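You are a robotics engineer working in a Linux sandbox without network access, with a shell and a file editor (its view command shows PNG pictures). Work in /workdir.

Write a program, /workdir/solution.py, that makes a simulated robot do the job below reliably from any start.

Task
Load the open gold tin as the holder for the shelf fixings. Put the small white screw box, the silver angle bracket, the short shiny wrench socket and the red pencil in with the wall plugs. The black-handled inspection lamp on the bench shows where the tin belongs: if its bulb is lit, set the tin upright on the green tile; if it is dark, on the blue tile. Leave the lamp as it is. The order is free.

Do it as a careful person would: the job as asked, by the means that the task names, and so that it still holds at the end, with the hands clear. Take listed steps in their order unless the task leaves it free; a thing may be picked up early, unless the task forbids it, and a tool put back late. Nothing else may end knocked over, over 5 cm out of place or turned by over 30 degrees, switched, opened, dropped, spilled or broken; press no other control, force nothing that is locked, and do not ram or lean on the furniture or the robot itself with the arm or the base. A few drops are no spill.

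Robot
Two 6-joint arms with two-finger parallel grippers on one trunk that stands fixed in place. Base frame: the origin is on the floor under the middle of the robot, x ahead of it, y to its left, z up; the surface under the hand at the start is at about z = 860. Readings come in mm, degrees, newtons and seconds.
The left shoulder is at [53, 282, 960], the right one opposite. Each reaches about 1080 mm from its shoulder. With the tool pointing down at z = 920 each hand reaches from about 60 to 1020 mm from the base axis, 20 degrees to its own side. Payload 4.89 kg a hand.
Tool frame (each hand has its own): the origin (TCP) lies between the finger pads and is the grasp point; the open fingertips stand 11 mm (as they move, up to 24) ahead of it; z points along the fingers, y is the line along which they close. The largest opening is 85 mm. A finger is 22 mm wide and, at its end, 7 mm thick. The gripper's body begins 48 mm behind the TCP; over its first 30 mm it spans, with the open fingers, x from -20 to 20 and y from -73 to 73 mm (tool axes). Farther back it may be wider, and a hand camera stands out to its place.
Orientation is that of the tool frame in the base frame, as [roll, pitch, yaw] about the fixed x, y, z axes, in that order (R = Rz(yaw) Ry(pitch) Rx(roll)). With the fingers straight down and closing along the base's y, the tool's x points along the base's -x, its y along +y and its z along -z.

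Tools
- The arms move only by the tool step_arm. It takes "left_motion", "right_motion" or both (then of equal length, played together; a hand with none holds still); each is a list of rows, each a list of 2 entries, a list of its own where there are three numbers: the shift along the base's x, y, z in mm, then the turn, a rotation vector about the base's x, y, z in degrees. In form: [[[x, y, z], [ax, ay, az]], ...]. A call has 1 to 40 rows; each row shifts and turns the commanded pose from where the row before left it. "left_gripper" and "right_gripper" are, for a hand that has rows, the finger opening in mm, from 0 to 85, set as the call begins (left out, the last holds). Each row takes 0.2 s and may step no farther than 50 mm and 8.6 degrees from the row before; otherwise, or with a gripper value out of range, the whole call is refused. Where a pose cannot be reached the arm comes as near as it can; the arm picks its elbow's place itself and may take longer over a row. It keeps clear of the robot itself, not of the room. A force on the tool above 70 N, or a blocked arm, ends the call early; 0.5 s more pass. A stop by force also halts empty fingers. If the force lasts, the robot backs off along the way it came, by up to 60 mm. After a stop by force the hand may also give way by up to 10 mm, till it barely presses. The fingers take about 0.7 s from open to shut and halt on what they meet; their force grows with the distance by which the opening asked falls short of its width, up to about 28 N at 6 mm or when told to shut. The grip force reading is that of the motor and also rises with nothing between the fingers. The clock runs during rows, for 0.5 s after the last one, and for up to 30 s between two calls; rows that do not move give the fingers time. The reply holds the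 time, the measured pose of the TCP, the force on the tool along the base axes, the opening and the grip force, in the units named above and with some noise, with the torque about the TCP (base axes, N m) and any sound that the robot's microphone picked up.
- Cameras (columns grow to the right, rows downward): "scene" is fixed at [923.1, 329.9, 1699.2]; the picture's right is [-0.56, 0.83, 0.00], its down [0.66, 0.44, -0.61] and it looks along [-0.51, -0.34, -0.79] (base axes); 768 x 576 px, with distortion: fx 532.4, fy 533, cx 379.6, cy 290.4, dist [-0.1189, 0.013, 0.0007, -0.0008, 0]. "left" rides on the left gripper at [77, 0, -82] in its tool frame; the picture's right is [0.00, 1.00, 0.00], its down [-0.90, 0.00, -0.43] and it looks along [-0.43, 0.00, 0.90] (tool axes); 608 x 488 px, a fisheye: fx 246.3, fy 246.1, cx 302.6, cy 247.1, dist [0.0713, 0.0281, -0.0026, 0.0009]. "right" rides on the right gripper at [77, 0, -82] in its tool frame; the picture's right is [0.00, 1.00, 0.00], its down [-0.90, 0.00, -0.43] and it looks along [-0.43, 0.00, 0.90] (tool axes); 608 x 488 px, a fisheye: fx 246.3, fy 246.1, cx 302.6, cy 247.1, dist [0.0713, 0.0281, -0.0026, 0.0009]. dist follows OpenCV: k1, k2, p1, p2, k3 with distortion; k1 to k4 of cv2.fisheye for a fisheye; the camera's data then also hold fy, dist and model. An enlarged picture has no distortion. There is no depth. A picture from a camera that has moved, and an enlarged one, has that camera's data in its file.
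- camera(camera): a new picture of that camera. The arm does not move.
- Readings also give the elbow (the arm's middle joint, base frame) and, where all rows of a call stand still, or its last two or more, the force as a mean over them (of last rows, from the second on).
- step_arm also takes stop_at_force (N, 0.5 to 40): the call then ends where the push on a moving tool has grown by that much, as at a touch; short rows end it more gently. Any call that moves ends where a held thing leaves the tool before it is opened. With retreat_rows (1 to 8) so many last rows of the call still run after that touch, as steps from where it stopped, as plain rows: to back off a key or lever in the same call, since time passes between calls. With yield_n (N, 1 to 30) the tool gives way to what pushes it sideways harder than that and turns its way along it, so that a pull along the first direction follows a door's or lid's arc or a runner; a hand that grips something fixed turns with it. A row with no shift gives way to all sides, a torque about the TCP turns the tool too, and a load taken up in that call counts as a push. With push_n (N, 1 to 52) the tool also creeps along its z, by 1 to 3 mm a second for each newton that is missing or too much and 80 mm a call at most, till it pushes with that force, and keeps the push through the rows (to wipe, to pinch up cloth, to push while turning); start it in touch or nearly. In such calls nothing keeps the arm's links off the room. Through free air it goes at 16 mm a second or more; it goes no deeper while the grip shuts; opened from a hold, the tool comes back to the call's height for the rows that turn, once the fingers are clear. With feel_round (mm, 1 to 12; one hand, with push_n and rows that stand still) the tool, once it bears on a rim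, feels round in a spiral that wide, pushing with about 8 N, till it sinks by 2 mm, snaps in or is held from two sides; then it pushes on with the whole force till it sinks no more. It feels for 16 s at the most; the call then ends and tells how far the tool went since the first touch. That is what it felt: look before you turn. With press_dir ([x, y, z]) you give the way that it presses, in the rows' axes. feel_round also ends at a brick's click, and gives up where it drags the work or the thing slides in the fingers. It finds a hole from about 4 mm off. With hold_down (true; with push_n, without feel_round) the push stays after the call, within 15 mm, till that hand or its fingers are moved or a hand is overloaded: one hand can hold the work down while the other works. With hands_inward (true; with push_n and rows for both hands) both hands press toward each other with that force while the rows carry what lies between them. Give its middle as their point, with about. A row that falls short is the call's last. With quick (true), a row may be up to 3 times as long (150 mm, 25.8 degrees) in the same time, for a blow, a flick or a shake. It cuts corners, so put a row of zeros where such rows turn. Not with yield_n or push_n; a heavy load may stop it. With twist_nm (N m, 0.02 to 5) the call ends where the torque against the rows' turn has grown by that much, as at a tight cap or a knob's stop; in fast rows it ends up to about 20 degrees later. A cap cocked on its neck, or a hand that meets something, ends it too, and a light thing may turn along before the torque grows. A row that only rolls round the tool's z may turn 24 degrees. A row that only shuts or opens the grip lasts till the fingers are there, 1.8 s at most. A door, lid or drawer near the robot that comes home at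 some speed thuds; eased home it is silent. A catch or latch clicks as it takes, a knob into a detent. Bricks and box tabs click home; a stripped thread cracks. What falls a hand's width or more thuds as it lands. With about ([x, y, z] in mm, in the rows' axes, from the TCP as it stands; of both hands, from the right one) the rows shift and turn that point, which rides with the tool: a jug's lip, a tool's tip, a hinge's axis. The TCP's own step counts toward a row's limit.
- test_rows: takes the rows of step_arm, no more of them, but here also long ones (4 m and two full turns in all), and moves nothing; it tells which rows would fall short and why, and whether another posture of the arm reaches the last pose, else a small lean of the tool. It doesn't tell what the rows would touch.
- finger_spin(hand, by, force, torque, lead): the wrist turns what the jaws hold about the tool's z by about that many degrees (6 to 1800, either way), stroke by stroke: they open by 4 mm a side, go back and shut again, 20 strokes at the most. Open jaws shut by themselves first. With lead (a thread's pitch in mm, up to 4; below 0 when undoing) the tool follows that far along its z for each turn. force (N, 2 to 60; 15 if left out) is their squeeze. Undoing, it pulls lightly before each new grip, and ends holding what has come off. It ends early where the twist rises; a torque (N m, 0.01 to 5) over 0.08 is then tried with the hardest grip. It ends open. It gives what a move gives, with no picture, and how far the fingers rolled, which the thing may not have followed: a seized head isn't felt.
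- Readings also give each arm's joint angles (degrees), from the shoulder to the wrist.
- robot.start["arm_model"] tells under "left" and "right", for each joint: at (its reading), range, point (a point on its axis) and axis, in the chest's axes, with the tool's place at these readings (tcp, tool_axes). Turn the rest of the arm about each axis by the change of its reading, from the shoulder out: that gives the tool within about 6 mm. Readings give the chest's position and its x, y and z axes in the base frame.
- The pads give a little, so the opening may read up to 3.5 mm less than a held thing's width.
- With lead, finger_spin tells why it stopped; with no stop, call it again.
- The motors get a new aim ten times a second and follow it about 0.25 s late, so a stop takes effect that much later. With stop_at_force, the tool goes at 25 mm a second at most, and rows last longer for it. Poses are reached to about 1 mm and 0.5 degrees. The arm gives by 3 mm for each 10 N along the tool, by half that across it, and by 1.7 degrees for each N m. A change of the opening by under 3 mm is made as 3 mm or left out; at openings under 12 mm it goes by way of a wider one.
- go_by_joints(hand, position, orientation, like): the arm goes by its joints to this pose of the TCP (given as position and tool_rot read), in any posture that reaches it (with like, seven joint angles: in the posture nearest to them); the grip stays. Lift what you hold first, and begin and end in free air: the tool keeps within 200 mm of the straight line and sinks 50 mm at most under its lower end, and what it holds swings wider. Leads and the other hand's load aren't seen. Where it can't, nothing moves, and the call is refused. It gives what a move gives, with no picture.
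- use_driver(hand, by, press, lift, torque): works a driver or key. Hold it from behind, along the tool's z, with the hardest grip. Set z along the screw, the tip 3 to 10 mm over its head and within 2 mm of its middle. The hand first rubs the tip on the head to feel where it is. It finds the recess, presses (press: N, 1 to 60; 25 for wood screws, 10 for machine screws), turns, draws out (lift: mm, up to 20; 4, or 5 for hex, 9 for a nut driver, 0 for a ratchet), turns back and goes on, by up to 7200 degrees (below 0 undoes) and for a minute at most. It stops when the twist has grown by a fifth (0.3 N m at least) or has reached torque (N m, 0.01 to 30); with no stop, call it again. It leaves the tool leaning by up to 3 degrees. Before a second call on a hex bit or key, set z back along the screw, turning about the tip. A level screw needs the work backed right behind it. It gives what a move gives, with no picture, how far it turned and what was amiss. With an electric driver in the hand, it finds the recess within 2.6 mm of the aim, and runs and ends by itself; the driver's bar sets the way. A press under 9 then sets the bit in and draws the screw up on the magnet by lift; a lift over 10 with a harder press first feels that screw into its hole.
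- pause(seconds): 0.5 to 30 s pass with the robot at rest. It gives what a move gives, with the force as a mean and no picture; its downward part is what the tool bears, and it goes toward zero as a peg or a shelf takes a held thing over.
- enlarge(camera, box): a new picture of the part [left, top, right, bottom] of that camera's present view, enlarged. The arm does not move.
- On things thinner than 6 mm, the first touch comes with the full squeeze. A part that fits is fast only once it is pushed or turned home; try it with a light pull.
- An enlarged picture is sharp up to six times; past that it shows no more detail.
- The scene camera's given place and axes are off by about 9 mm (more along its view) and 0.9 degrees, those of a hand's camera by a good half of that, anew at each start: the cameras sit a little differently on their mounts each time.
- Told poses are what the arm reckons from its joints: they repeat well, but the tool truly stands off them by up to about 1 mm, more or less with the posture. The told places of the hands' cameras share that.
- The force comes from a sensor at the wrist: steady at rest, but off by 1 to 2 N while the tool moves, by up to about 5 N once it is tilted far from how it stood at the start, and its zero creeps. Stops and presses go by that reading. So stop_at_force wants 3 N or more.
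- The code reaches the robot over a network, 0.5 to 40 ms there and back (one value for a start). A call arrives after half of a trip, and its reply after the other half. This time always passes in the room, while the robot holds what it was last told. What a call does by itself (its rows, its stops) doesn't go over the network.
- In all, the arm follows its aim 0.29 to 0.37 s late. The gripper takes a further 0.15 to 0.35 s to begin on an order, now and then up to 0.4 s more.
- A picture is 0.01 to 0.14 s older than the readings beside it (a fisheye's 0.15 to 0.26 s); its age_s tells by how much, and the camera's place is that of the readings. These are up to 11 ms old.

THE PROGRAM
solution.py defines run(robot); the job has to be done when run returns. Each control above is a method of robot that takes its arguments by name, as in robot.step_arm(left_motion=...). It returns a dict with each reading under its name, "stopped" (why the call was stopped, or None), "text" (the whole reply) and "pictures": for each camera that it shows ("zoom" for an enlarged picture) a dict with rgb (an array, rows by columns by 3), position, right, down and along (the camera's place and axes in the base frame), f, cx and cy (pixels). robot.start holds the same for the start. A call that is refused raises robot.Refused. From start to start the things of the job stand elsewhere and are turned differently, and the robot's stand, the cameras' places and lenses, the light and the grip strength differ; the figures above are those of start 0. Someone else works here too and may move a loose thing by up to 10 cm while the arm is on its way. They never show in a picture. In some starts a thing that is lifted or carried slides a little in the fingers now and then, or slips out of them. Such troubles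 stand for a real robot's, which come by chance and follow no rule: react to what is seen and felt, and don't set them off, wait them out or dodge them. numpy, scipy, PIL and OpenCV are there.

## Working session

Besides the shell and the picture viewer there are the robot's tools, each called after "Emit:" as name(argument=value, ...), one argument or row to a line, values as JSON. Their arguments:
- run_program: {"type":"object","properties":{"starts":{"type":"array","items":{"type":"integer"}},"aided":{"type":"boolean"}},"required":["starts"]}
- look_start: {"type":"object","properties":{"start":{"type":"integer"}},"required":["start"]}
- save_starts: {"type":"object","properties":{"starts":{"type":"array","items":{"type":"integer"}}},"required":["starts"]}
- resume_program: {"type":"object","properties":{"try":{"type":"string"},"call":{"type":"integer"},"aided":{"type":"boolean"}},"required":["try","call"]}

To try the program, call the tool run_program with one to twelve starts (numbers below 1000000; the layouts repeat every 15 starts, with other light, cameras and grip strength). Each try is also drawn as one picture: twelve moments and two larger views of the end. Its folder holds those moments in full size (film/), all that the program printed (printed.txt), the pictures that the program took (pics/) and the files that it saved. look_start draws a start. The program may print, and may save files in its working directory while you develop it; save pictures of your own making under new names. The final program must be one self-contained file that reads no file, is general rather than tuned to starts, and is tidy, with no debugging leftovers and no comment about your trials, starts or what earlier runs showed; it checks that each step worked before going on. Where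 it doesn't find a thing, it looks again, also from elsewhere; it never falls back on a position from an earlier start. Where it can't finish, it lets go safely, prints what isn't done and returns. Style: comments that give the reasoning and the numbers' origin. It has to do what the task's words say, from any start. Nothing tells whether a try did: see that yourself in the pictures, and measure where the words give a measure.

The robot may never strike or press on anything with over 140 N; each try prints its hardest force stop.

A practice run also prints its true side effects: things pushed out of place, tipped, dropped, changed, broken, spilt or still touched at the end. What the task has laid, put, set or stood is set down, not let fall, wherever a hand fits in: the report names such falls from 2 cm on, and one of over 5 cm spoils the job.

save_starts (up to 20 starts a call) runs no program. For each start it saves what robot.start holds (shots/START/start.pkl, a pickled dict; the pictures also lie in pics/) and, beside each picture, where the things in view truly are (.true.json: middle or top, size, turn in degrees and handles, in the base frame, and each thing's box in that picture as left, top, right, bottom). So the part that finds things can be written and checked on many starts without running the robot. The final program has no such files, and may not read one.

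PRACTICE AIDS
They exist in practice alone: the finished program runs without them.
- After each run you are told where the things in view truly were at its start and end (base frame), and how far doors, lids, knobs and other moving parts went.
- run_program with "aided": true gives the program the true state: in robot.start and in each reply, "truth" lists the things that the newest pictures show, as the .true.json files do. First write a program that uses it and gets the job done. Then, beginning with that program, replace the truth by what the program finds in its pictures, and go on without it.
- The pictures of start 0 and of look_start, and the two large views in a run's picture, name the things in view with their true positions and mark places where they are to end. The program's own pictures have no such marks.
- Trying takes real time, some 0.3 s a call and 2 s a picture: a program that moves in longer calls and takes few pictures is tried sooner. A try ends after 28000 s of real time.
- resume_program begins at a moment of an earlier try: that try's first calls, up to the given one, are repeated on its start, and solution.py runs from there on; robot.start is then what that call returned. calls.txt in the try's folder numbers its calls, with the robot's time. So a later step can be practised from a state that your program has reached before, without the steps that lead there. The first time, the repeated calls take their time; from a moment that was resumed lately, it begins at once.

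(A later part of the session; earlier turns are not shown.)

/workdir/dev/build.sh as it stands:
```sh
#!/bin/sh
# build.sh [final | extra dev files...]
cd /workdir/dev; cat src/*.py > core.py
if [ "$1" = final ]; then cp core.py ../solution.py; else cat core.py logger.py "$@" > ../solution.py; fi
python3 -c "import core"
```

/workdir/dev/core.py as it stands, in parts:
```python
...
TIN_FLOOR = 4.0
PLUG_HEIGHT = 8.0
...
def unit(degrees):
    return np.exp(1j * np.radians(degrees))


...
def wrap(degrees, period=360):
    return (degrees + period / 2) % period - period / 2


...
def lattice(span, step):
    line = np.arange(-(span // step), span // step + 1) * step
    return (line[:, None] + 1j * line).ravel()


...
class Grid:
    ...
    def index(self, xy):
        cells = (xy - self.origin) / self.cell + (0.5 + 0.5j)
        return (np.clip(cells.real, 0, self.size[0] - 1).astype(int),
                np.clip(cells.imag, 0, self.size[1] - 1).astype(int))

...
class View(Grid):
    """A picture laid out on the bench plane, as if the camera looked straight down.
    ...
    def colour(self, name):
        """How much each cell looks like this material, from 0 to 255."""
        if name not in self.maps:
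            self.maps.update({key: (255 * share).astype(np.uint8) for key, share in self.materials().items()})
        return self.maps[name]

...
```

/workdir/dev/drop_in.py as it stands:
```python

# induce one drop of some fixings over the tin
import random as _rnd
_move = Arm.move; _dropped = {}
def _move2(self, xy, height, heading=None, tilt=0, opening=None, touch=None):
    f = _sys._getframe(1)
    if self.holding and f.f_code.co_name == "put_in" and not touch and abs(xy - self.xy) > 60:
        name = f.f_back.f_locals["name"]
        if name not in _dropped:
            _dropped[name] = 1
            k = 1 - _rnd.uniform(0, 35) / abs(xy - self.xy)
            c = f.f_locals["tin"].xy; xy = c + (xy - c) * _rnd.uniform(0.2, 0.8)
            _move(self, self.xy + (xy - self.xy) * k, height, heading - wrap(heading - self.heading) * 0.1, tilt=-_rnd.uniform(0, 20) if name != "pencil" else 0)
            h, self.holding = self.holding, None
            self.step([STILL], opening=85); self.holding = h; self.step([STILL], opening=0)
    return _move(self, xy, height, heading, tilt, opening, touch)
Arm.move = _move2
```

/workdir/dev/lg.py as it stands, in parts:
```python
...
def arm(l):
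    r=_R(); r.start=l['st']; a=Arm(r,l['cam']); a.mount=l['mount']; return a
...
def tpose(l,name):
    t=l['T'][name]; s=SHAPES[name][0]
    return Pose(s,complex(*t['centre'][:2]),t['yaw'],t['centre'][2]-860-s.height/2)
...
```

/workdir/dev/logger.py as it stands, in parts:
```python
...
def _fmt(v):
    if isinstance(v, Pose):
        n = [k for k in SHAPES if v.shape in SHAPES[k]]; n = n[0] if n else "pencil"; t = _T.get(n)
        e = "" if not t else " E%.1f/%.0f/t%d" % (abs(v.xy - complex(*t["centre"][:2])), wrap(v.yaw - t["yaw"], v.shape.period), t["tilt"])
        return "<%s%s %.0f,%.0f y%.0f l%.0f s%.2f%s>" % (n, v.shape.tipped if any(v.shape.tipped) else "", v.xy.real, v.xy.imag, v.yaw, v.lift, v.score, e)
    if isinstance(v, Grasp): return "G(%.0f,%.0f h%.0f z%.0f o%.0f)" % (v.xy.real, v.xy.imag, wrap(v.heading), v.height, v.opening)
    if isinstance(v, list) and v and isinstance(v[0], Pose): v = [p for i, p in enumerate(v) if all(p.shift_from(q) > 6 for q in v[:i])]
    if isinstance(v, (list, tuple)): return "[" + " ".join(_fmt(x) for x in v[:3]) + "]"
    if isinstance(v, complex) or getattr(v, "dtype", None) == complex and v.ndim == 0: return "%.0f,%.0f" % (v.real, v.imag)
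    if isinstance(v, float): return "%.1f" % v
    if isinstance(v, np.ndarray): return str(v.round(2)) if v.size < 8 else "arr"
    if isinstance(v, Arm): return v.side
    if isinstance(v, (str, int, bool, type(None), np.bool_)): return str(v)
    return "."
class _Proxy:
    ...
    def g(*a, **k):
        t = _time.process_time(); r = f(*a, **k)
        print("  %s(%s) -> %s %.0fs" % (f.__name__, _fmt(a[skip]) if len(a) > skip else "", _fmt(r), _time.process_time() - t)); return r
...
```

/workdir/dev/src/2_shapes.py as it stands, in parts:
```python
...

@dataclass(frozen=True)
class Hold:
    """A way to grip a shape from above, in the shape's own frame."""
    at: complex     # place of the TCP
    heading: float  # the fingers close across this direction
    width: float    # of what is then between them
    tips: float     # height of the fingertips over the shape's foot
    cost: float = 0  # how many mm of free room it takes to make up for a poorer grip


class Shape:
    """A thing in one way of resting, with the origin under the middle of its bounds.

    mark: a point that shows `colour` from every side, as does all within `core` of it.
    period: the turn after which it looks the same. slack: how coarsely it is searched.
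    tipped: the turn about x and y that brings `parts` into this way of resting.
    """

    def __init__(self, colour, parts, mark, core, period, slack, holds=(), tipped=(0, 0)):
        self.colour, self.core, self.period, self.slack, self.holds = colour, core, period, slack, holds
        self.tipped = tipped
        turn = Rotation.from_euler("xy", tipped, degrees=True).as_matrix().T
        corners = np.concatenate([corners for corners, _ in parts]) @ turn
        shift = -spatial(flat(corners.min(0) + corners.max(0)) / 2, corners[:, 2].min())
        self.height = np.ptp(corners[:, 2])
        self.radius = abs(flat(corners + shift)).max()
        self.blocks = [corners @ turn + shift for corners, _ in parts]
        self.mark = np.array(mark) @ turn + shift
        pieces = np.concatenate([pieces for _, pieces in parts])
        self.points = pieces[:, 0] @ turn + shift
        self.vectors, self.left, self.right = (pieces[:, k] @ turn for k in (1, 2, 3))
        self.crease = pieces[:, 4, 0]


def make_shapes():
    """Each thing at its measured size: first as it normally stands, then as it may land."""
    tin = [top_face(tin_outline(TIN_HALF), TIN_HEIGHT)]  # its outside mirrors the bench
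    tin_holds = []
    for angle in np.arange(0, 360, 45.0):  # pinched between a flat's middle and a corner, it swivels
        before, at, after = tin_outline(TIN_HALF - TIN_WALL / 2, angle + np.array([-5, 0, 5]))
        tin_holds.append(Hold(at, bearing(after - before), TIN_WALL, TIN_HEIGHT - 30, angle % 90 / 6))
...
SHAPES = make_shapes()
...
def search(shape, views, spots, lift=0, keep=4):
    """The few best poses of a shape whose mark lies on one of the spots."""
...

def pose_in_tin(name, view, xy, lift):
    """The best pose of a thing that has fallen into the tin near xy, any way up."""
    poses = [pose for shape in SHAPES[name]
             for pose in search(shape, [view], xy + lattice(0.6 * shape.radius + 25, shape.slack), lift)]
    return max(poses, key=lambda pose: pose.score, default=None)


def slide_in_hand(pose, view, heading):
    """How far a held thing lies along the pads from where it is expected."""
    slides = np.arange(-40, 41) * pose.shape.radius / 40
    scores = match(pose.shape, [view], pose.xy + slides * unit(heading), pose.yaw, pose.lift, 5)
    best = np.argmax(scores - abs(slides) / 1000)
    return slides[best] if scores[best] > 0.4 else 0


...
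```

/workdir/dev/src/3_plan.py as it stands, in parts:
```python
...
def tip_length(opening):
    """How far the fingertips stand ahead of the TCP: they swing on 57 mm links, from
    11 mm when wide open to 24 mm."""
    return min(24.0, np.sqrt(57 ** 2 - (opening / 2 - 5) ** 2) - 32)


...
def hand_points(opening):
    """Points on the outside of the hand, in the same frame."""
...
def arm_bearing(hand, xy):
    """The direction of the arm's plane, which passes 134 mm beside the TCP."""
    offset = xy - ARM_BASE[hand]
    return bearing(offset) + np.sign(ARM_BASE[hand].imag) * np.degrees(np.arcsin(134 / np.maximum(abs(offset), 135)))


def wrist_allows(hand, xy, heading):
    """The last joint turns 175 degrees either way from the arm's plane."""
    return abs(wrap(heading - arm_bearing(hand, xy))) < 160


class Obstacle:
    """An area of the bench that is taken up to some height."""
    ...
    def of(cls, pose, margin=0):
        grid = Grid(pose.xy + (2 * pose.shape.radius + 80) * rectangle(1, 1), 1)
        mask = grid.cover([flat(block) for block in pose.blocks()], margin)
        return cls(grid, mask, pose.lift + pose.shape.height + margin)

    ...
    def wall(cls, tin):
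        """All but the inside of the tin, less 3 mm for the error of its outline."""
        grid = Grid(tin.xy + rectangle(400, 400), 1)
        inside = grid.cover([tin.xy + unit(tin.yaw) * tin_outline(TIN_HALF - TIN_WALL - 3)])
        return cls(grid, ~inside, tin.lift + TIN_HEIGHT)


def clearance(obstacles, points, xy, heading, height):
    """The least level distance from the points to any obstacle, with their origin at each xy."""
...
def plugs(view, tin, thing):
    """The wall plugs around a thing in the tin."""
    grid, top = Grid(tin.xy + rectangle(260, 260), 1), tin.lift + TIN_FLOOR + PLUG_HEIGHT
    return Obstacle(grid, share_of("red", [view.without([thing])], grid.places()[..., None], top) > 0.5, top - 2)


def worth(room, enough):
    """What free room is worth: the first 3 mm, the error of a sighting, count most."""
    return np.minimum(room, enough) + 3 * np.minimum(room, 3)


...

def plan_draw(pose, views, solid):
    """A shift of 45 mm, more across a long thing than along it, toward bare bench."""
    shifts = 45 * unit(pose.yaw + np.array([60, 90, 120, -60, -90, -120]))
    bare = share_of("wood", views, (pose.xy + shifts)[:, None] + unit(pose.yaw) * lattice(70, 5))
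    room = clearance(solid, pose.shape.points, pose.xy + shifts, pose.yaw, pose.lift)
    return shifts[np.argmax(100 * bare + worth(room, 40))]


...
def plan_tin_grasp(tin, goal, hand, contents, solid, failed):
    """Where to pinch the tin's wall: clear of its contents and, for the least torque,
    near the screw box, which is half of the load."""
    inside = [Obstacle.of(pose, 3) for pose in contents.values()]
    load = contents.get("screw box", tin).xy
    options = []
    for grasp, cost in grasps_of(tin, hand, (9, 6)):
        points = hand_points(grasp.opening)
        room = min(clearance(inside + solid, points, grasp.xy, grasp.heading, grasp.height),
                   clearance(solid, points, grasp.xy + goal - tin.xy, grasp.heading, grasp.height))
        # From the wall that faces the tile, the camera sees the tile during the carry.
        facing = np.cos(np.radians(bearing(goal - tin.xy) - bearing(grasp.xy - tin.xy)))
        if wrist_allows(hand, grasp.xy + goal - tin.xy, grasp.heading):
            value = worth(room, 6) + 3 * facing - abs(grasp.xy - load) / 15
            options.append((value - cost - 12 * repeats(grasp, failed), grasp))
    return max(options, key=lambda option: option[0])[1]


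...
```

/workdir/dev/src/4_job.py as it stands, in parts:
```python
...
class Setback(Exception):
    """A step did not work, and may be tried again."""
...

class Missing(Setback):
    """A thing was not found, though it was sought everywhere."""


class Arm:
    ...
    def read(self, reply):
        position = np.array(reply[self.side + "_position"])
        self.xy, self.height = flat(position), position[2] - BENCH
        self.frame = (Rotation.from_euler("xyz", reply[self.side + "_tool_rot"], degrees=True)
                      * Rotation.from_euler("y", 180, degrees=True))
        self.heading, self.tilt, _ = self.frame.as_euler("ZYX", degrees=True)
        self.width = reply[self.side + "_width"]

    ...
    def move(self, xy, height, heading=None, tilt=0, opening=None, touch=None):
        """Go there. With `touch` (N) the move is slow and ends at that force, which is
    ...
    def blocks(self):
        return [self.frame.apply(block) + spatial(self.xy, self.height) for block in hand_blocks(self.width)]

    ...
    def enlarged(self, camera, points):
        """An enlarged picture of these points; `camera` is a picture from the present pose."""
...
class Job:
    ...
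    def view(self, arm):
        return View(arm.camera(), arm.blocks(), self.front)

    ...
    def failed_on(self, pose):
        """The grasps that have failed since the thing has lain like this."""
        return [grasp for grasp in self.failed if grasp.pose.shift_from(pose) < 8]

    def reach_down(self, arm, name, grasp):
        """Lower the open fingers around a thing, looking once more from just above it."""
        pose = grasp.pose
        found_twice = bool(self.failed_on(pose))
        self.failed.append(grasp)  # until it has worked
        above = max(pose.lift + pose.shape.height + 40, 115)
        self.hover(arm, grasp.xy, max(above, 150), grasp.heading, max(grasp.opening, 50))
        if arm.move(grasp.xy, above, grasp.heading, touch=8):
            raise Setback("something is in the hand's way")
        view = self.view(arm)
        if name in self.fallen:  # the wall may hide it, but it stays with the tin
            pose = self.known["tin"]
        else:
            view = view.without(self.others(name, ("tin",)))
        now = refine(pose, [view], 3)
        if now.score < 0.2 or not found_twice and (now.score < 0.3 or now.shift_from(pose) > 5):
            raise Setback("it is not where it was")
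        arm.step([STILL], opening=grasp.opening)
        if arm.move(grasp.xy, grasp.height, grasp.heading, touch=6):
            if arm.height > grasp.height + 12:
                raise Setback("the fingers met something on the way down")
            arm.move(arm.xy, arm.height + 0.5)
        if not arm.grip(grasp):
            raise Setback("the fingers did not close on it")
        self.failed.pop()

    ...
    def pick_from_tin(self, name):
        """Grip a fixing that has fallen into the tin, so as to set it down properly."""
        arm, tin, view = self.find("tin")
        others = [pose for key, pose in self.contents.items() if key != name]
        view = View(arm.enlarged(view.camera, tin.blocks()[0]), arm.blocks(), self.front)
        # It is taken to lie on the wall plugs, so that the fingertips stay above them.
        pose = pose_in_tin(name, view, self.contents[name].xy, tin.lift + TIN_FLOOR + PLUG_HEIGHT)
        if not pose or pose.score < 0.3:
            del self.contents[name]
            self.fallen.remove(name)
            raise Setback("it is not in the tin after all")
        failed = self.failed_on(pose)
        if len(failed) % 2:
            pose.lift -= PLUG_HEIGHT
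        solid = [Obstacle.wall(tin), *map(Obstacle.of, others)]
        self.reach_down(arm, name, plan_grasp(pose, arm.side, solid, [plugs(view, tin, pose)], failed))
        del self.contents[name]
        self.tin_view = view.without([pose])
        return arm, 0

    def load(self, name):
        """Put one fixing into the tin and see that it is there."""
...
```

View /workdir/dev/m0.png

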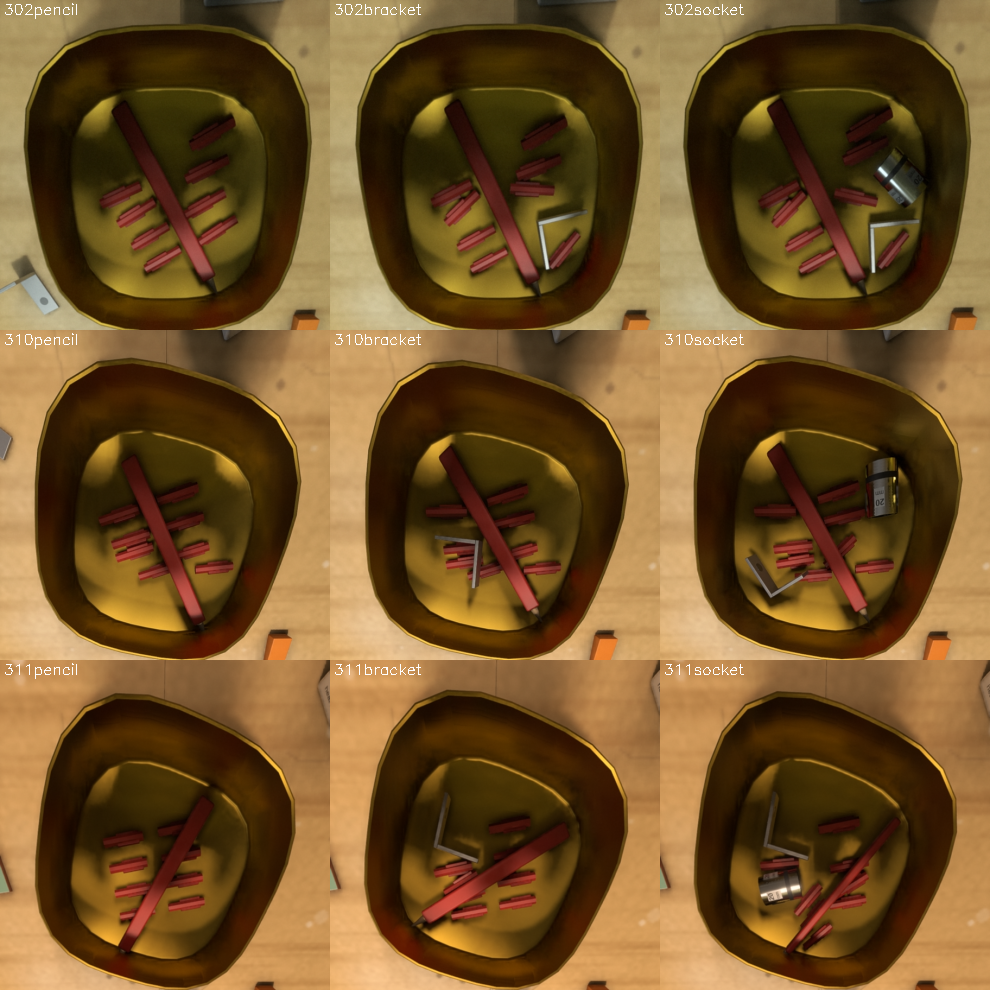

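```bash
cd /workdir/dev; python3 - <<'E'
p='src/2_shapes.py'; s=open(p).read()
s=s.replace(s[s.index("def pose_in_tin"):s.index("def slide_in_hand")],'''def pose_in_tin(name, view, tin):
    """The best pose of a thing that has fallen onto the wall plugs, any way up."""
    poses = [pose for shape in SHAPES[name]
             for pose in search(shape, [view], tin.xy + unit(tin.yaw) * lattice(75, shape.slack),
                                tin.lift + TIN_FLOOR + PLUG_HEIGHT)
             if abs(pose.xy - tin.xy) < 80 and pose.score > 0.3]
    return max(poses, key=lambda pose: pose.score, default=None)


''')
open(p,'w').write(s)
p='src/3_plan.py'; s=open(p).read()
s=s.replace(s[s.index("@dataclass\nclass Grasp"):s.index("def plan_draw")],'''@dataclass
class Grasp:
    xy: complex    # of the lower part of the pads, 16 mm ahead of the TCP
    heading: float
    tilt: float    # about the line along which the fingers close
    height: float  # of the TCP
    opening: float
    width: float
    pose: Pose     # of the thing

    def tcp(self):
        return self.xy + 16 * np.sin(np.radians(self.tilt)) * unit(self.heading)

    def room(self, obstacles, shift=0):
        points = Rotation.from_euler("y", self.tilt, degrees=True).apply(hand_points(self.opening))
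        return clearance(obstacles, points, self.tcp() + shift, self.heading, self.height)


def grasps_of(pose, hand, gaps, tilts=(0,)):
    """Each way for this hand to grip the thing, with its cost. A narrower gap between
    pad and thing leaves less for errors."""
    for hold, flip, gap, tilt in itertools.product(pose.shape.holds, (0, 180), gaps, tilts):
        xy, heading = pose.xy + unit(pose.yaw) * hold.at, pose.yaw + hold.heading + flip
        if wrist_allows(hand, xy, heading):
            grasp = Grasp(xy, heading, tilt, pose.lift + hold.tips + tip_length(hold.width),
                          max(hold.width + 2 * gap, 13), hold.width, pose)
            yield grasp, hold.cost + 25 / gap + abs(tilt) + abs(wrap(heading - arm_bearing(hand, xy))) / 200


def repeats(grasp, failed):
    return sum(abs(grasp.xy - other.xy) < 12 and abs(wrap(grasp.heading - other.heading)) < 25 for other in failed)


def plan_grasp(pose, hand, solid, unknown, failed, tilts=(0,)):
    """The grasp with the most room, unlike those that have failed."""
    options = []
    for grasp, cost in grasps_of(pose, hand, (12, 8, 5, 3), tilts):
        # Up to 22 mm from the fingers, unknown things may still meet the knuckles.
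        value = 2 * worth(grasp.room(solid), 10) + 0.8 * worth(grasp.room(unknown), 22)
        options.append((value - cost - 12 * repeats(grasp, failed), grasp))
    return max(options, key=lambda option: option[0])[1]


''')
s=s.replace('''        points = hand_points(grasp.opening)
        room = min(clearance(inside + solid, points, grasp.xy, grasp.heading, grasp.height),
                   clearance(solid, points, grasp.xy + goal - tin.xy, grasp.heading, grasp.height))
''','''        room = min(grasp.room(inside + solid), grasp.room(solid, goal - tin.xy))
''')
open(p,'w').write(s)
p='src/4_job.py'; s=open(p).read()
s=s.replace('''        if arm.move(grasp.xy, above, grasp.heading, touch=8):''','''        if arm.move(grasp.tcp(), above, grasp.heading, grasp.tilt, touch=8):''')
s=s.replace('''        if arm.move(grasp.xy, grasp.height, grasp.heading, touch=6):''','''        if arm.move(grasp.tcp(), grasp.height, grasp.heading, grasp.tilt, touch=6):''')
s=s.replace("arm.move(arm.xy, arm.height + 0.5)","arm.move(arm.xy, arm.height + 0.5, tilt=grasp.tilt)")
s=s.replace(s[s.index("        others = [pose for key, pose in self.contents.items() if key != name]"):s.index("        del self.contents[name]\n        self.tin_view = view.without")],'''        view = View(arm.enlarged(view.camera, tin.blocks()[0]), arm.blocks(), self.front)
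        pose = pose_in_tin(name, view, tin)
        if not pose:
            del self.contents[name]
            self.fallen.remove(name)
            raise Setback("it is not in the tin after all")
        self.contents[name], failed = pose, self.failed_on(pose)
        # Its height does not show from above: every other try reaches down between the plugs.
        pose.lift -= len(failed) % 2 * PLUG_HEIGHT
        solid = [Obstacle.wall(tin), plugs(view, tin, pose)]
        others = [Obstacle.of(other) for key, other in self.contents.items() if key != name]
        grasp = plan_grasp(pose, arm.side, solid, others, failed, tilts=(0, -25, 25))  # to lean away from the wall
        self.reach_down(arm, name, grasp)
''')
open(p,'w').write(s)
p='logger.py'; s=open(p).read()
s=s.replace('''"G(%.0f,%.0f h%.0f z%.0f o%.0f)" % (v.xy.real, v.xy.imag, wrap(v.heading), v.height, v.opening)''','''"G(%.0f,%.0f h%.0f z%.0f o%.0f t%d)" % (v.xy.real, v.xy.imag, wrap(v.heading), v.height, v.opening, v.tilt)''')
open(p,'w').write(s)
E
./build.sh drop_in.py; cat > t25.py <<'E'
from lg import *
import re,time
ims=[]
for r in sys.argv[1:]:
    r=r.split('/')[-1]; t=open(f'/workdir/runs/{r}/out.txt').read(); L=load(r); done=set()
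    for m in re.finditer(r'#(\d+) pic zoom\n  pose_in_tin\(([a-z ]+)\)',t):
        if m[2] in done: continue
        done.add(m[2]); l=L[int(m[1])]; v=view(l); tin=tpose(l,'tin'); t0=time.time(); p=pose_in_tin(m[2],v,tin); T=l['T'][m[2]]
        o='%s %s e%.1f s%.2f z%d'%(r[9:],m[2],abs(p.xy-complex(*T['centre'][:2])),p.score,T['centre'][2]-860)
        for low in (0,8):
            p.lift-=low; S=[Obstacle.wall(tin),plugs(v,tin,p)]; g=plan_grasp(p,l['cam'],S,[],[],(0,-25,25))
            o+=' | off %.0f w%d o%d t%d wall %.0f plugs %.0f'%(abs(g.xy-p.xy),g.width,g.opening,g.tilt,g.room(S[:1]),g.room(S[1:]))
        print(o,'area',(S[1].distance<0).sum(),'%.1fs'%(time.time()-t0))
E
python3 t25.py ../runs/012*
```

```text
302 pencil e5.1 s0.83 z7 | off 0 w14 o38 t0 wall 21 plugs 40 | off 32 w14 o20 t0 wall 8 plugs 1 area 2297 0.6s
302 bracket e1.0 s0.92 z13 | off 19 w2 o26 t25 wall 6 plugs 40 | off 19 w2 o26 t25 wall -1 plugs -2 area 4380 0.3s
302 socket e0.5 s0.43 z16 | off 8 w36 o42 t25 wall -14 plugs 40 | off 8 w36 o42 t25 wall -14 plugs 1 area 4478 0.3s
302 screw box e0.8 s0.91 z37 | off 0 w60 o84 t0 wall 13 plugs 40 | off 0 w60 o84 t0 wall 13 plugs 40 area 2495 0.3s
310 pencil e0.1 s0.84 z15 | off 0 w14 o38 t0 wall 18 plugs 40 | off 48 w14 o24 t25 wall 6 plugs 4 area 2208 0.6s
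310 bracket e0.3 s0.93 z17 | off 19 w2 o26 t0 wall 16 plugs 40 | off 27 w2 o26 t0 wall 6 plugs 1 area 4172 0.3s
310 socket e3.0 s0.68 z16 | off 8 w36 o42 t25 wall -20 plugs 40 | off 8 w36 o42 t25 wall -20 plugs 6 area 4386 0.3s
310 screw box e3.6 s0.86 z37 | off 10 w60 o76 t0 wall 11 plugs 40 | off 10 w60 o76 t0 wall 11 plugs 40 area 3725 0.3s
311 pencil e1.8 s0.72 z15 | off 0 w14 o38 t0 wall 16 plugs 40 | off 0 w14 o38 t0 wall 15 plugs -2 area 1652 0.5s
311 bracket e1.4 s0.84 z13 | off 19 w2 o26 t0 wall 15 plugs 40 | off 19 w2 o13 t0 wall 13 plugs -6 area 4036 0.2s
311 socket e0.9 s0.60 z16 | off 16 w26 o36 t0 wall 9 plugs 40 | off 0 w26 o50 t25 wall 6 plugs 1 area 3181 0.3sTraceback (most recent call last):
  File "/workdir/dev/t25.py", line 9, in <module>
    o='%s %s e%.1f s%.2f z%d'%(r[9:],m[2],abs(p.xy-complex(*T['centre'][:2])),p.score,T['centre'][2]-860)
                                              ^^^^
AttributeError: 'NoneType' object has no attribute 'xy'
```

```bash
cd /workdir/dev; python3 - <<'E'
p='src/2_shapes.py'; s=open(p).read()
s=s.replace('''wall plugs, any way up."""
''','''wall plugs, any way up."""
    view.maps["white"] = view.colour("steel")  # in the tin's shade the box looks grey too
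''')
open(p,'w').write(s)
p='src/4_job.py'; s=open(p).read()
s=s.replace('''class Missing(Setback):
    """A thing was not found, though it was sought everywhere."""''','''class Hopeless(Setback):
    """Trying again at once would not help."""''').replace("Missing","Hopeless")
s=s.replace('''to lean away from the wall
''','''to lean away from the wall
        if grasp.room(solid[:1]) < -10:
            raise Hopeless("the hand does not fit between it and the wall")
''')
open(p,'w').write(s)
E
./build.sh drop_in.py; python3 t25.py ../runs/012_start311 | tail -1; grep -h -A3 "plan_retreat.* -> [1-9]" ../runs/012_start{311,302}/out.txt | sed 's/F\[[^]]*\]//' | cut -c1-120 | head -24
```

```text
311 screw box e66.8 s0.35 z38 | off 10 w60 o66 t0 wall -2 plugs 40 | off 10 w60 o66 t0 wall -2 plugs 40 area 2450 0.3s
  plan_retreat(G(265,-201 h-74 z38 o42)) -> 80,-139 0s
    #73 136s l 264.6,-201.0 z55.3 h-74  w18.0 g42   bracke[-5, 16, -18] y107 t0
    #74 138s l 345.5,-339.2 z56.8 h-74  w18.0 g42   bracke[-4, 15, -19] y107 t0
    #75 140s l 345.5,-339.2 z149.0 h-74  w18.0 g42   bracke[-4, 15, -19] y107 t1
--
  plan_retreat(G(276,335 h-61 z40 o50)) -> 103,-18 0s
    #156 280s l 276.7,334.7 z56.8 h-60  w24.0 g42   socket[-1, 1, -22] y142 t1
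    #157 282s l 379.8,316.3 z58.4 h-60  w24.0 g42   socket[-1, 1, -22] y142 t1
    #158 284s l 379.6,316.3 z146.1 h-60  w24.0 g42   socket[-1, 1, -22] y142 t1
--
  plan_retreat(G(329,225 h-54 z43 o84)) -> 49,-9 0s
    #239 430s l 328.8,225.2 z60.3 h-54  w60.0 g42   screw [-1, 1, -17] y-54 t0
    #240 431s l 378.5,215.3 z62.0 h-54  w60.0 g41   screw [0, 2, -18] y-54 t0
    #241 432s l 378.5,215.4 z156.9 h-54  w49.2 g0 LEFT  screw [379, 216, 886] y-59 t0
--
  plan_retreat(G(286,155 h-20 z40 o50)) -> 42,-15 0s
    #266 470s l 286.1,155.7 z57.3 h-20  w25.2 g29   socket[-1, 0, -22] y39 t1
    #267 471s l 327.8,139.9 z57.7 h-20  w25.2 g29   socket[-1, 0, -22] y39 t0
    #268 473s l 327.5,139.9 z146.8 h-20  w25.2 g29   socket[0, 0, -23] y39 t0
--
  plan_retreat(G(265,62 h2 z54 o84)) -> 2,5 0s
    #369 634s l 265.6,61.7 z71.9 h2  w54.9 g29   screw [-1, 0, -29] y-88 t1
    #370 635s l 267.1,67.1 z72.3 h2  w54.9 g28   screw [0, 1, -29] y-88 t0
    #371 637s l 267.0,67.5 z158.6 h2  w54.9 g29   screw [0, 0, -30] y-88 t0
```

```bash
cd /workdir/dev; ls; wc -l src/*; cat build.sh; cat src/1_vision.py
```

```text
__pycache__
a.txt
aided1.py
b.txt
build.sh
cal0.npy
core.py
core_old.py
data.py
drop.py
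drop_in.py
f.sh
force_draw.py
geo.py
intin.pkl
lamps.py
lg.py
logger.py
m0.png
m1.png
m2.png
m3.png
mont.py
see.py
show.py
src
t1.py
t10.py
t11.py
t12.py
t13.py
t14.py
t15.py
t16.py
t17.py
t18.py
t19.py
t2.py
t20.py
t21.py
t22.py
t23.py
t24.py
t25.py
t3.py
t4.py
t5.py
t6.py
t7.py
t8.py
t9.py
tab.py
zooms.py
  340 src/1_vision.py
  308 src/2_shapes.py
  223 src/3_plan.py
  604 src/4_job.py
 1475 total
#!/bin/sh
# build.sh [final | extra dev files...]
cd /workdir/dev; cat src/*.py > core.py
if [ "$1" = final ]; then cp core.py ../solution.py; else cat core.py logger.py "$@" > ../solution.py; fi
python3 -c "import core" 
"""Load the gold tin with four fixings and set it on the tile that the lamp names.

Both hand cameras survey the bench and are calibrated on its grain. Things are found
by matching 3-D outlines of known size to the pictures. Each is looked at again from
close by, gripped where the fingers have most room, and lowered into the tin until it
touches. The tin is moved last, when the fixings no longer stand in its way.

Lengths are in mm and angles in degrees. A place on the bench is the complex number
x + iy in the base frame; a height is measured from the bench top.
"""
import contextlib
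import copy
import itertools
from dataclasses import dataclass, replace

import cv2
import numpy as np
from scipy.optimize import least_squares
from scipy.spatial.transform import Rotation

BENCH = 860.0       # z of the bench top, from the task
TIN_HALF = 84.0     # the tin is 168 across its flats
TIN_HEIGHT = 78.0
TIN_WALL = 5.0      # as the fingers read it when they pinch it
TIN_FLOOR = 4.0
PLUG_HEIGHT = 8.0
TILE_SIDE = 150.0
TILE_HEIGHT = 7.0
BULB_HEIGHT = 205.0  # middle of the bulb, which is 60 wide and 84 tall


# ---------------------------------------------------------------- small helpers

def unit(degrees):
    return np.exp(1j * np.radians(degrees))


def bearing(xy):
    return np.degrees(np.angle(xy))


def wrap(degrees, period=360):
    return (degrees + period / 2) % period - period / 2


def ramp(value, zero, one):
    """A soft threshold: 0 at `zero`, 1 at `one`."""
    return np.clip((value - zero) / (one - zero), 0, 1)


def blur(image, sigma):
    return cv2.GaussianBlur(image, (0, 0), sigma)


def flat(points):
    return points[..., 0] + 1j * points[..., 1]


def spatial(xy, height):
    return np.stack(np.broadcast_arrays(np.real(xy), np.imag(xy), height), -1)


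def circle(count):
    return unit(np.arange(count) * 360 / count)


def rectangle(length, width):
    return (np.array([1, -1, -1, 1]) * length + 1j * np.array([1, 1, -1, -1]) * width) / 2


def lattice(span, step):
    line = np.arange(-(span // step), span // step + 1) * step
    return (line[:, None] + 1j * line).ravel()


# ---------------------------------------------------------------- pictures

class Camera:
    """One hand-camera picture. `mount` corrects the told pose by a shift and a
    rotation vector, both in the camera's own axes."""

    def __init__(self, picture, mount):
        self.picture = picture
        told = Rotation.from_matrix(np.column_stack([picture[k] for k in ("right", "down", "along")]))
        self.axes = (told * Rotation.from_rotvec(mount[3:], degrees=True)).as_matrix()
        self.place = np.asarray(picture["position"]) + told.apply(mount[:3]) - [0, 0, BENCH]
        self.focal = np.array([picture["f"], picture.get("fy", picture["f"])])
        self.centre = np.array([picture["cx"], picture["cy"]])
        self.size = np.array(picture["rgb"].shape[1::-1])
        self.fisheye = picture.get("model") == "fisheye"  # enlarged pictures are not

    def project(self, points):
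        local = (points - self.place) @ self.axes
        if self.fisheye:
            radius = abs(flat(local)) + 1e-9
            angle = np.arctan2(radius, local[..., 2])
            scale = angle * np.polyval([*self.picture["dist"][::-1], 1], angle ** 2) / radius
        else:
            scale = 1 / np.maximum(local[..., 2], 1e-3)
        return local[..., :2] * scale[..., None] * self.focal + self.centre

    def on_bench(self, pixels):
        rays = (np.asarray(pixels, float) - self.centre) / self.focal
        if self.fisheye:
            rays = cv2.fisheye.undistortPoints(rays[:, None], np.eye(3), np.asarray(self.picture["dist"]))[:, 0]
        rays = np.column_stack([rays, np.ones(len(rays))]) @ self.axes.T
        return flat(self.place) + flat(rays) * self.place[2] / np.maximum(-rays[:, 2], 0.3)

    def sample(self, points):
        """The colours at a 2-D array of points, and which of them are in the picture."""
        pixels = self.project(points).astype(np.float32)
        shown = ((pixels > 2) & (pixels < self.size - 3)).all(-1)
        if self.fisheye:  # its image circle is as wide as the picture
            shown &= np.linalg.norm(pixels - self.centre, axis=-1) < 0.48 * self.size[0]
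        rgb = cv2.remap(self.picture["rgb"], pixels, None, cv2.INTER_LINEAR, borderMode=cv2.BORDER_REPLICATE)
        return rgb, shown


class Grid:
    """A raster over a part of the bench: rows run along x, columns along y."""

    def __init__(self, corners, cell):
        self.origin = corners.real.min() + 1j * corners.imag.min()
        self.cell = cell
        self.size = (int(np.ptp(corners.real) / cell) + 2, int(np.ptp(corners.imag) / cell) + 2)

    def places(self):
        rows, columns = np.indices(self.size)
        return self.origin + self.cell * (rows + 1j * columns)

    def index(self, xy):
        cells = (xy - self.origin) / self.cell + (0.5 + 0.5j)
        return (np.clip(cells.real, 0, self.size[0] - 1).astype(int),
                np.clip(cells.imag, 0, self.size[1] - 1).astype(int))

    def cover(self, point_sets, margin=0):
        """The cells within `margin` of the convex hull of any of the sets."""
        mask = np.zeros(self.size, np.uint8)
        for xy in point_sets:
            cells = (xy - self.origin) / self.cell
            hull = cv2.convexHull(np.column_stack([cells.imag, cells.real]).round().astype(np.int32))
            cv2.fillConvexPoly(mask, hull, 1)
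            cv2.polylines(mask, [hull], True, 1, 1 + int(2 * margin / self.cell))
        return mask > 0


def tones(rgb):
    """Log brightness, log red/green ("warm") and log green/blue ("yellow"). The two
    ratios hardly change with exposure or shade."""
    red, green, blue = cv2.split(np.log(blur(rgb.astype(np.float32), 0.7) + 6))
    return (red + green + blue) / 3, red - green, green - blue


def woody(warm, yellow):
    """The bench reads about 0.2 warm and 0.4 yellow, and less where it is overexposed."""
    return (warm > 0) & (warm < 0.36) & (yellow > 0.2) & (yellow < 0.55)


class View(Grid):
    """A picture laid out on the bench plane, as if the camera looked straight down.
    `hand` is the gripper that hides part of it; `front` is the x of the bench's edge."""

    def __init__(self, camera, hand, front):
        self.camera, self.hand, self.front = camera, hand, front
        self.foot, self.height = flat(camera.place), camera.place[2]
        if camera.fisheye:
            super().__init__(self.foot + self.height * rectangle(3, 3), self.height / camera.focal[0])
        else:
            corners = camera.on_bench(camera.size * [[0, 0], [0, 1], [1, 0], [1, 1]])
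            super().__init__(corners, max(np.ptp(corners.real), np.ptp(corners.imag)) / 700)
        self.rgb, self.seen = camera.sample(spatial(self.places(), 0))
        self.seen[[0, -1]] = self.seen[:, [0, -1]] = False  # where index() puts all that is outside
        self.seen &= ~self.silhouette(hand, 3 * self.cell)
        self.maps = {}

    def cast(self, xy, height):
        """Where a point above the bench appears."""
        return self.foot + (xy - self.foot) * self.height / np.maximum(self.height - height, 5)

    def near(self, xy):
        """Beyond about 52 degrees from straight down a picture is too smeared to use."""
        return abs(xy - self.foot) < 1.3 * self.height

    def silhouette(self, blocks, margin):
        return self.cover([self.cast(flat(block), block[:, 2]) for block in blocks], margin)

    def without(self, poses, margin=3):
        """This view, with what these things hide counted as unseen."""
        view = copy.copy(self)
        view.seen = self.seen & ~self.silhouette([block for pose in poses for block in pose.blocks()], margin)
        return view

    def without_borders(self, tiles):
        """This view, with the dark sides of these tiles counted as unseen."""
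        view = copy.copy(self)
        for tile in tiles:
            outer, inner = (self.silhouette([tile.placed(spatial(side * rectangle(1, 1), TILE_HEIGHT / 2))], 0)
                            for side in (TILE_SIDE + 12, TILE_SIDE - 12))
            view.seen = view.seen & (inner | ~outer)
        return view

    def colour(self, name):
        """How much each cell looks like this material, from 0 to 255."""
        if name not in self.maps:
            self.maps.update({key: (255 * share).astype(np.uint8) for key, share in self.materials().items()})
        return self.maps[name]

    def materials(self):
        # Typical (warm, yellow): gold (0.3, 1), red (1, 0.25), orange (0.5, 0.7),
        # green (-0.15, 0.2), blue (-0.25, -0.1), white and steel (0.1, 0.12).
        light, warm, yellow = tones(self.rgb)
        over_bench = self.places().real > self.front + 2
        wood = (self.seen & over_bench & woody(warm, yellow)).astype(np.float32)

        def of_wood_nearby(tone):
            total, weight = (cv2.resize(m, None, fx=1 / 8, fy=1 / 8, interpolation=cv2.INTER_AREA)
                             for m in (tone * wood, wood))
            total, weight = (blur(m, 3 / self.cell) + 0.02 * m.mean() + 1e-9 for m in (total, weight))
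            return cv2.resize(total / weight, self.size[::-1])

        # Light and colour cast vary, so faint colours are judged against the wood nearby.
        darker = of_wood_nearby(light) - light
        paler = of_wood_nearby(yellow) - yellow
        glazed = ramp(of_wood_nearby(warm) / 2 - warm, 0.08, 0.15)
        # A tile's blurred border with the wood passes through grey: leave that out too.
        plain = ramp(warm, 0.45, 0.35) * (1 - cv2.dilate(glazed, np.ones((5, 5))))
        grey = ramp(paler, 0.04, 0.13) * plain
        dull = ramp(darker, 0.3, 0.7) * plain * ramp(yellow, 0.8, 0.6)
        bare = wood * (1 - grey) * ramp(darker, 0.9, 0.6) * ramp(light, 3.9, 4.2)
        return dict(
            gold=ramp(yellow, 0.55, 0.75),
            green=glazed * ramp(yellow, 0.03, 0.09) * over_bench,
            blue=glazed * ramp(yellow, 0.09, 0.03) * over_bench,
            red=ramp(warm - yellow, 0.1, 0.4) * ramp(warm, 0.35, 0.55) * over_bench,
            white=grey * ramp(darker, 0.35, 0.1),
            steel=np.maximum(grey, dull) * over_bench,  # it mirrors the lights or the dark room
            black=ramp(darker, 0.5, 0.9) * ramp(yellow, 0.7, 0.55) * over_bench,
            wood=bare, other=1 - bare)

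    def edges(self, slack):
        """Edge directions, spread over `slack` mm: complex numbers at twice the angle of
        the gradient, of length near 1 on a clear edge and near 0 on the wood's grain
        (whose gradient is about 0.01 a cell)."""
        sigma = 2 ** (max(round(2 * np.log2(0.5 * slack / self.cell)), -1) / 2)
        if sigma not in self.maps:
            doubled = power = 0
            for tone, weight in zip(tones(self.rgb), (1, 1.5, 1.5)):
                along_x, along_y = np.gradient(weight * tone)
                doubled = doubled + (along_x + 1j * along_y) ** 2
                power = power + along_x ** 2 + along_y ** 2
            self.maps[sigma] = ((blur(doubled.real, sigma) + 1j * blur(doubled.imag, sigma))
                                / (blur(power, sigma) + 0.025 ** 2 / max(sigma, 1)))
        return self.maps[sigma]


def share_of(colour, views, xy, height=0):
    """The share of a material at places, over the views that see them and the last axis."""
    total = count = 0
    for view in views:
        cell = view.index(view.cast(xy, height))
        seen = view.seen[cell]
        total, count = total + (seen * view.colour(colour)[cell]).sum(-1) / 255, count + seen.sum(-1)
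    return total / np.maximum(count, 1)


def bench_front(views):
    """The x at which the dark floor gives way to the bench."""
    xs = np.arange(100, 500, 2)
    wood = share_of("wood", views, xs[:, None] + 1j * np.arange(-400, 400, 10))
    return xs[np.argmin(np.cumsum(wood - 0.45))]


def grain_matches(first, second, reach):
    """Pixels of two views that show the same spot of wood, at most `reach` cells apart."""
    grid = Grid((first.foot + second.foot) / 2 + rectangle(560, 560), 1.4)
    places = grid.places()
    grain, wood = [], True
    for view in (first, second):
        light, warm, yellow = tones(view.camera.sample(spatial(places, 0))[0])
        grain.append(blur(light, 0.7) - blur(light, 5))
        wood = wood & view.seen[view.index(places)] & woody(warm, yellow) & (light > 4.3)
    half = 10
    border = half + reach
    usable = cv2.erode(wood.astype(np.uint8), np.ones((2 * half + 5, 2 * half + 5), np.uint8))
    usable = np.pad(usable[border:-border, border:-border], border)
    marks = cv2.goodFeaturesToTrack(grain[0], 100, 0.005, 12, mask=usable, blockSize=7)
    pairs = []
    for j, i in [] if marks is None else marks[:, 0].astype(int):
        likeness = cv2.matchTemplate(grain[1][i - border:i + border + 1, j - border:j + border + 1],
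                                     grain[0][i - half:i + half + 1, j - half:j + half + 1], cv2.TM_CCOEFF_NORMED)
        _, peak, _, (column, row) = cv2.minMaxLoc(likeness)
        if peak > 0.75 and 0 < row < 2 * reach and 0 < column < 2 * reach:
            fine = [(a - c) / (2 * (a + c - 2 * b) - 1e-9)  # the top of a parabola through the peak
                    for a, b, c in (likeness[row - 1:row + 2, column], likeness[row, column - 1:column + 2])]
            shift = grid.cell * complex(row + fine[0] - reach, column + fine[1] - reach)
            pairs.append([places[i, j], places[i, j] + shift])
    pairs = np.array(pairs, complex).reshape(-1, 2)
    return [view.camera.project(spatial(pairs[:, k], 0)) for k, view in enumerate((first, second))]


def calibrate(views):
    """The mount error that makes one camera's views of the bench's grain coincide. The
    views must differ in place and in heading, or a part of the error stays hidden."""
    usual = np.array([5, 5, 5, 0.5, 0.5, 0.5])  # the task's figures, as a weak pull toward no error
    mount = np.zeros(6)
    for reach in (18, 4):
        pairs = [(a.camera.picture, b.camera.picture, *grain_matches(a, b, reach))
                 for a, b in itertools.combinations(views, 2)]

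        def misfit(guess):
            gaps = [Camera(a, guess).on_bench(p) - Camera(b, guess).on_bench(q) for a, b, p, q in pairs if len(p)]
            # The pull is split into many small terms, which the robust loss does not flatten.
            return np.concatenate([gap.view(float) for gap in gaps] + [np.repeat(0.2 * guess / usual, 25)])

        mount = least_squares(misfit, mount, loss="soft_l1", f_scale=0.5).x
        views = [View(Camera(view.camera.picture, mount), view.hand, view.front) for view in views]
    return mount


def bulb_is_lit(camera, lamp):
    """Judge the bulb in a side view of the lamp; None if the lamp's head is not there."""
    across = 1j * unit(bearing(lamp - flat(camera.place)))

    def patch(width, bottom, top):
        rgb, shown = camera.sample(spatial(lamp + across * np.arange(-width / 2, width / 2),
                                           np.arange(bottom, top)[:, None]))
        return rgb.min(-1) if shown.all() else None

    head = patch(44, BULB_HEIGHT - 80, BULB_HEIGHT - 62)
    bulb = patch(36, BULB_HEIGHT - 24, BULB_HEIGHT + 22)
    white = np.percentile(blur(camera.picture["rgb"], 1).max(-1), 99.7)
    if head is None or bulb is None or np.median(head) > 0.5 * white:
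        return None
    # A lit bulb is at the camera's white in all channels, and evenly so. A dark one only
    # reflects the room: it is dimmer, and shaded toward its sides and underside. The
    # lowest quarter is left out for the wires of the cage.
    dim, bright = np.percentile(bulb, [25, 85])
    return bool(dim > 0.84 * white and dim > 0.93 * bright)
```

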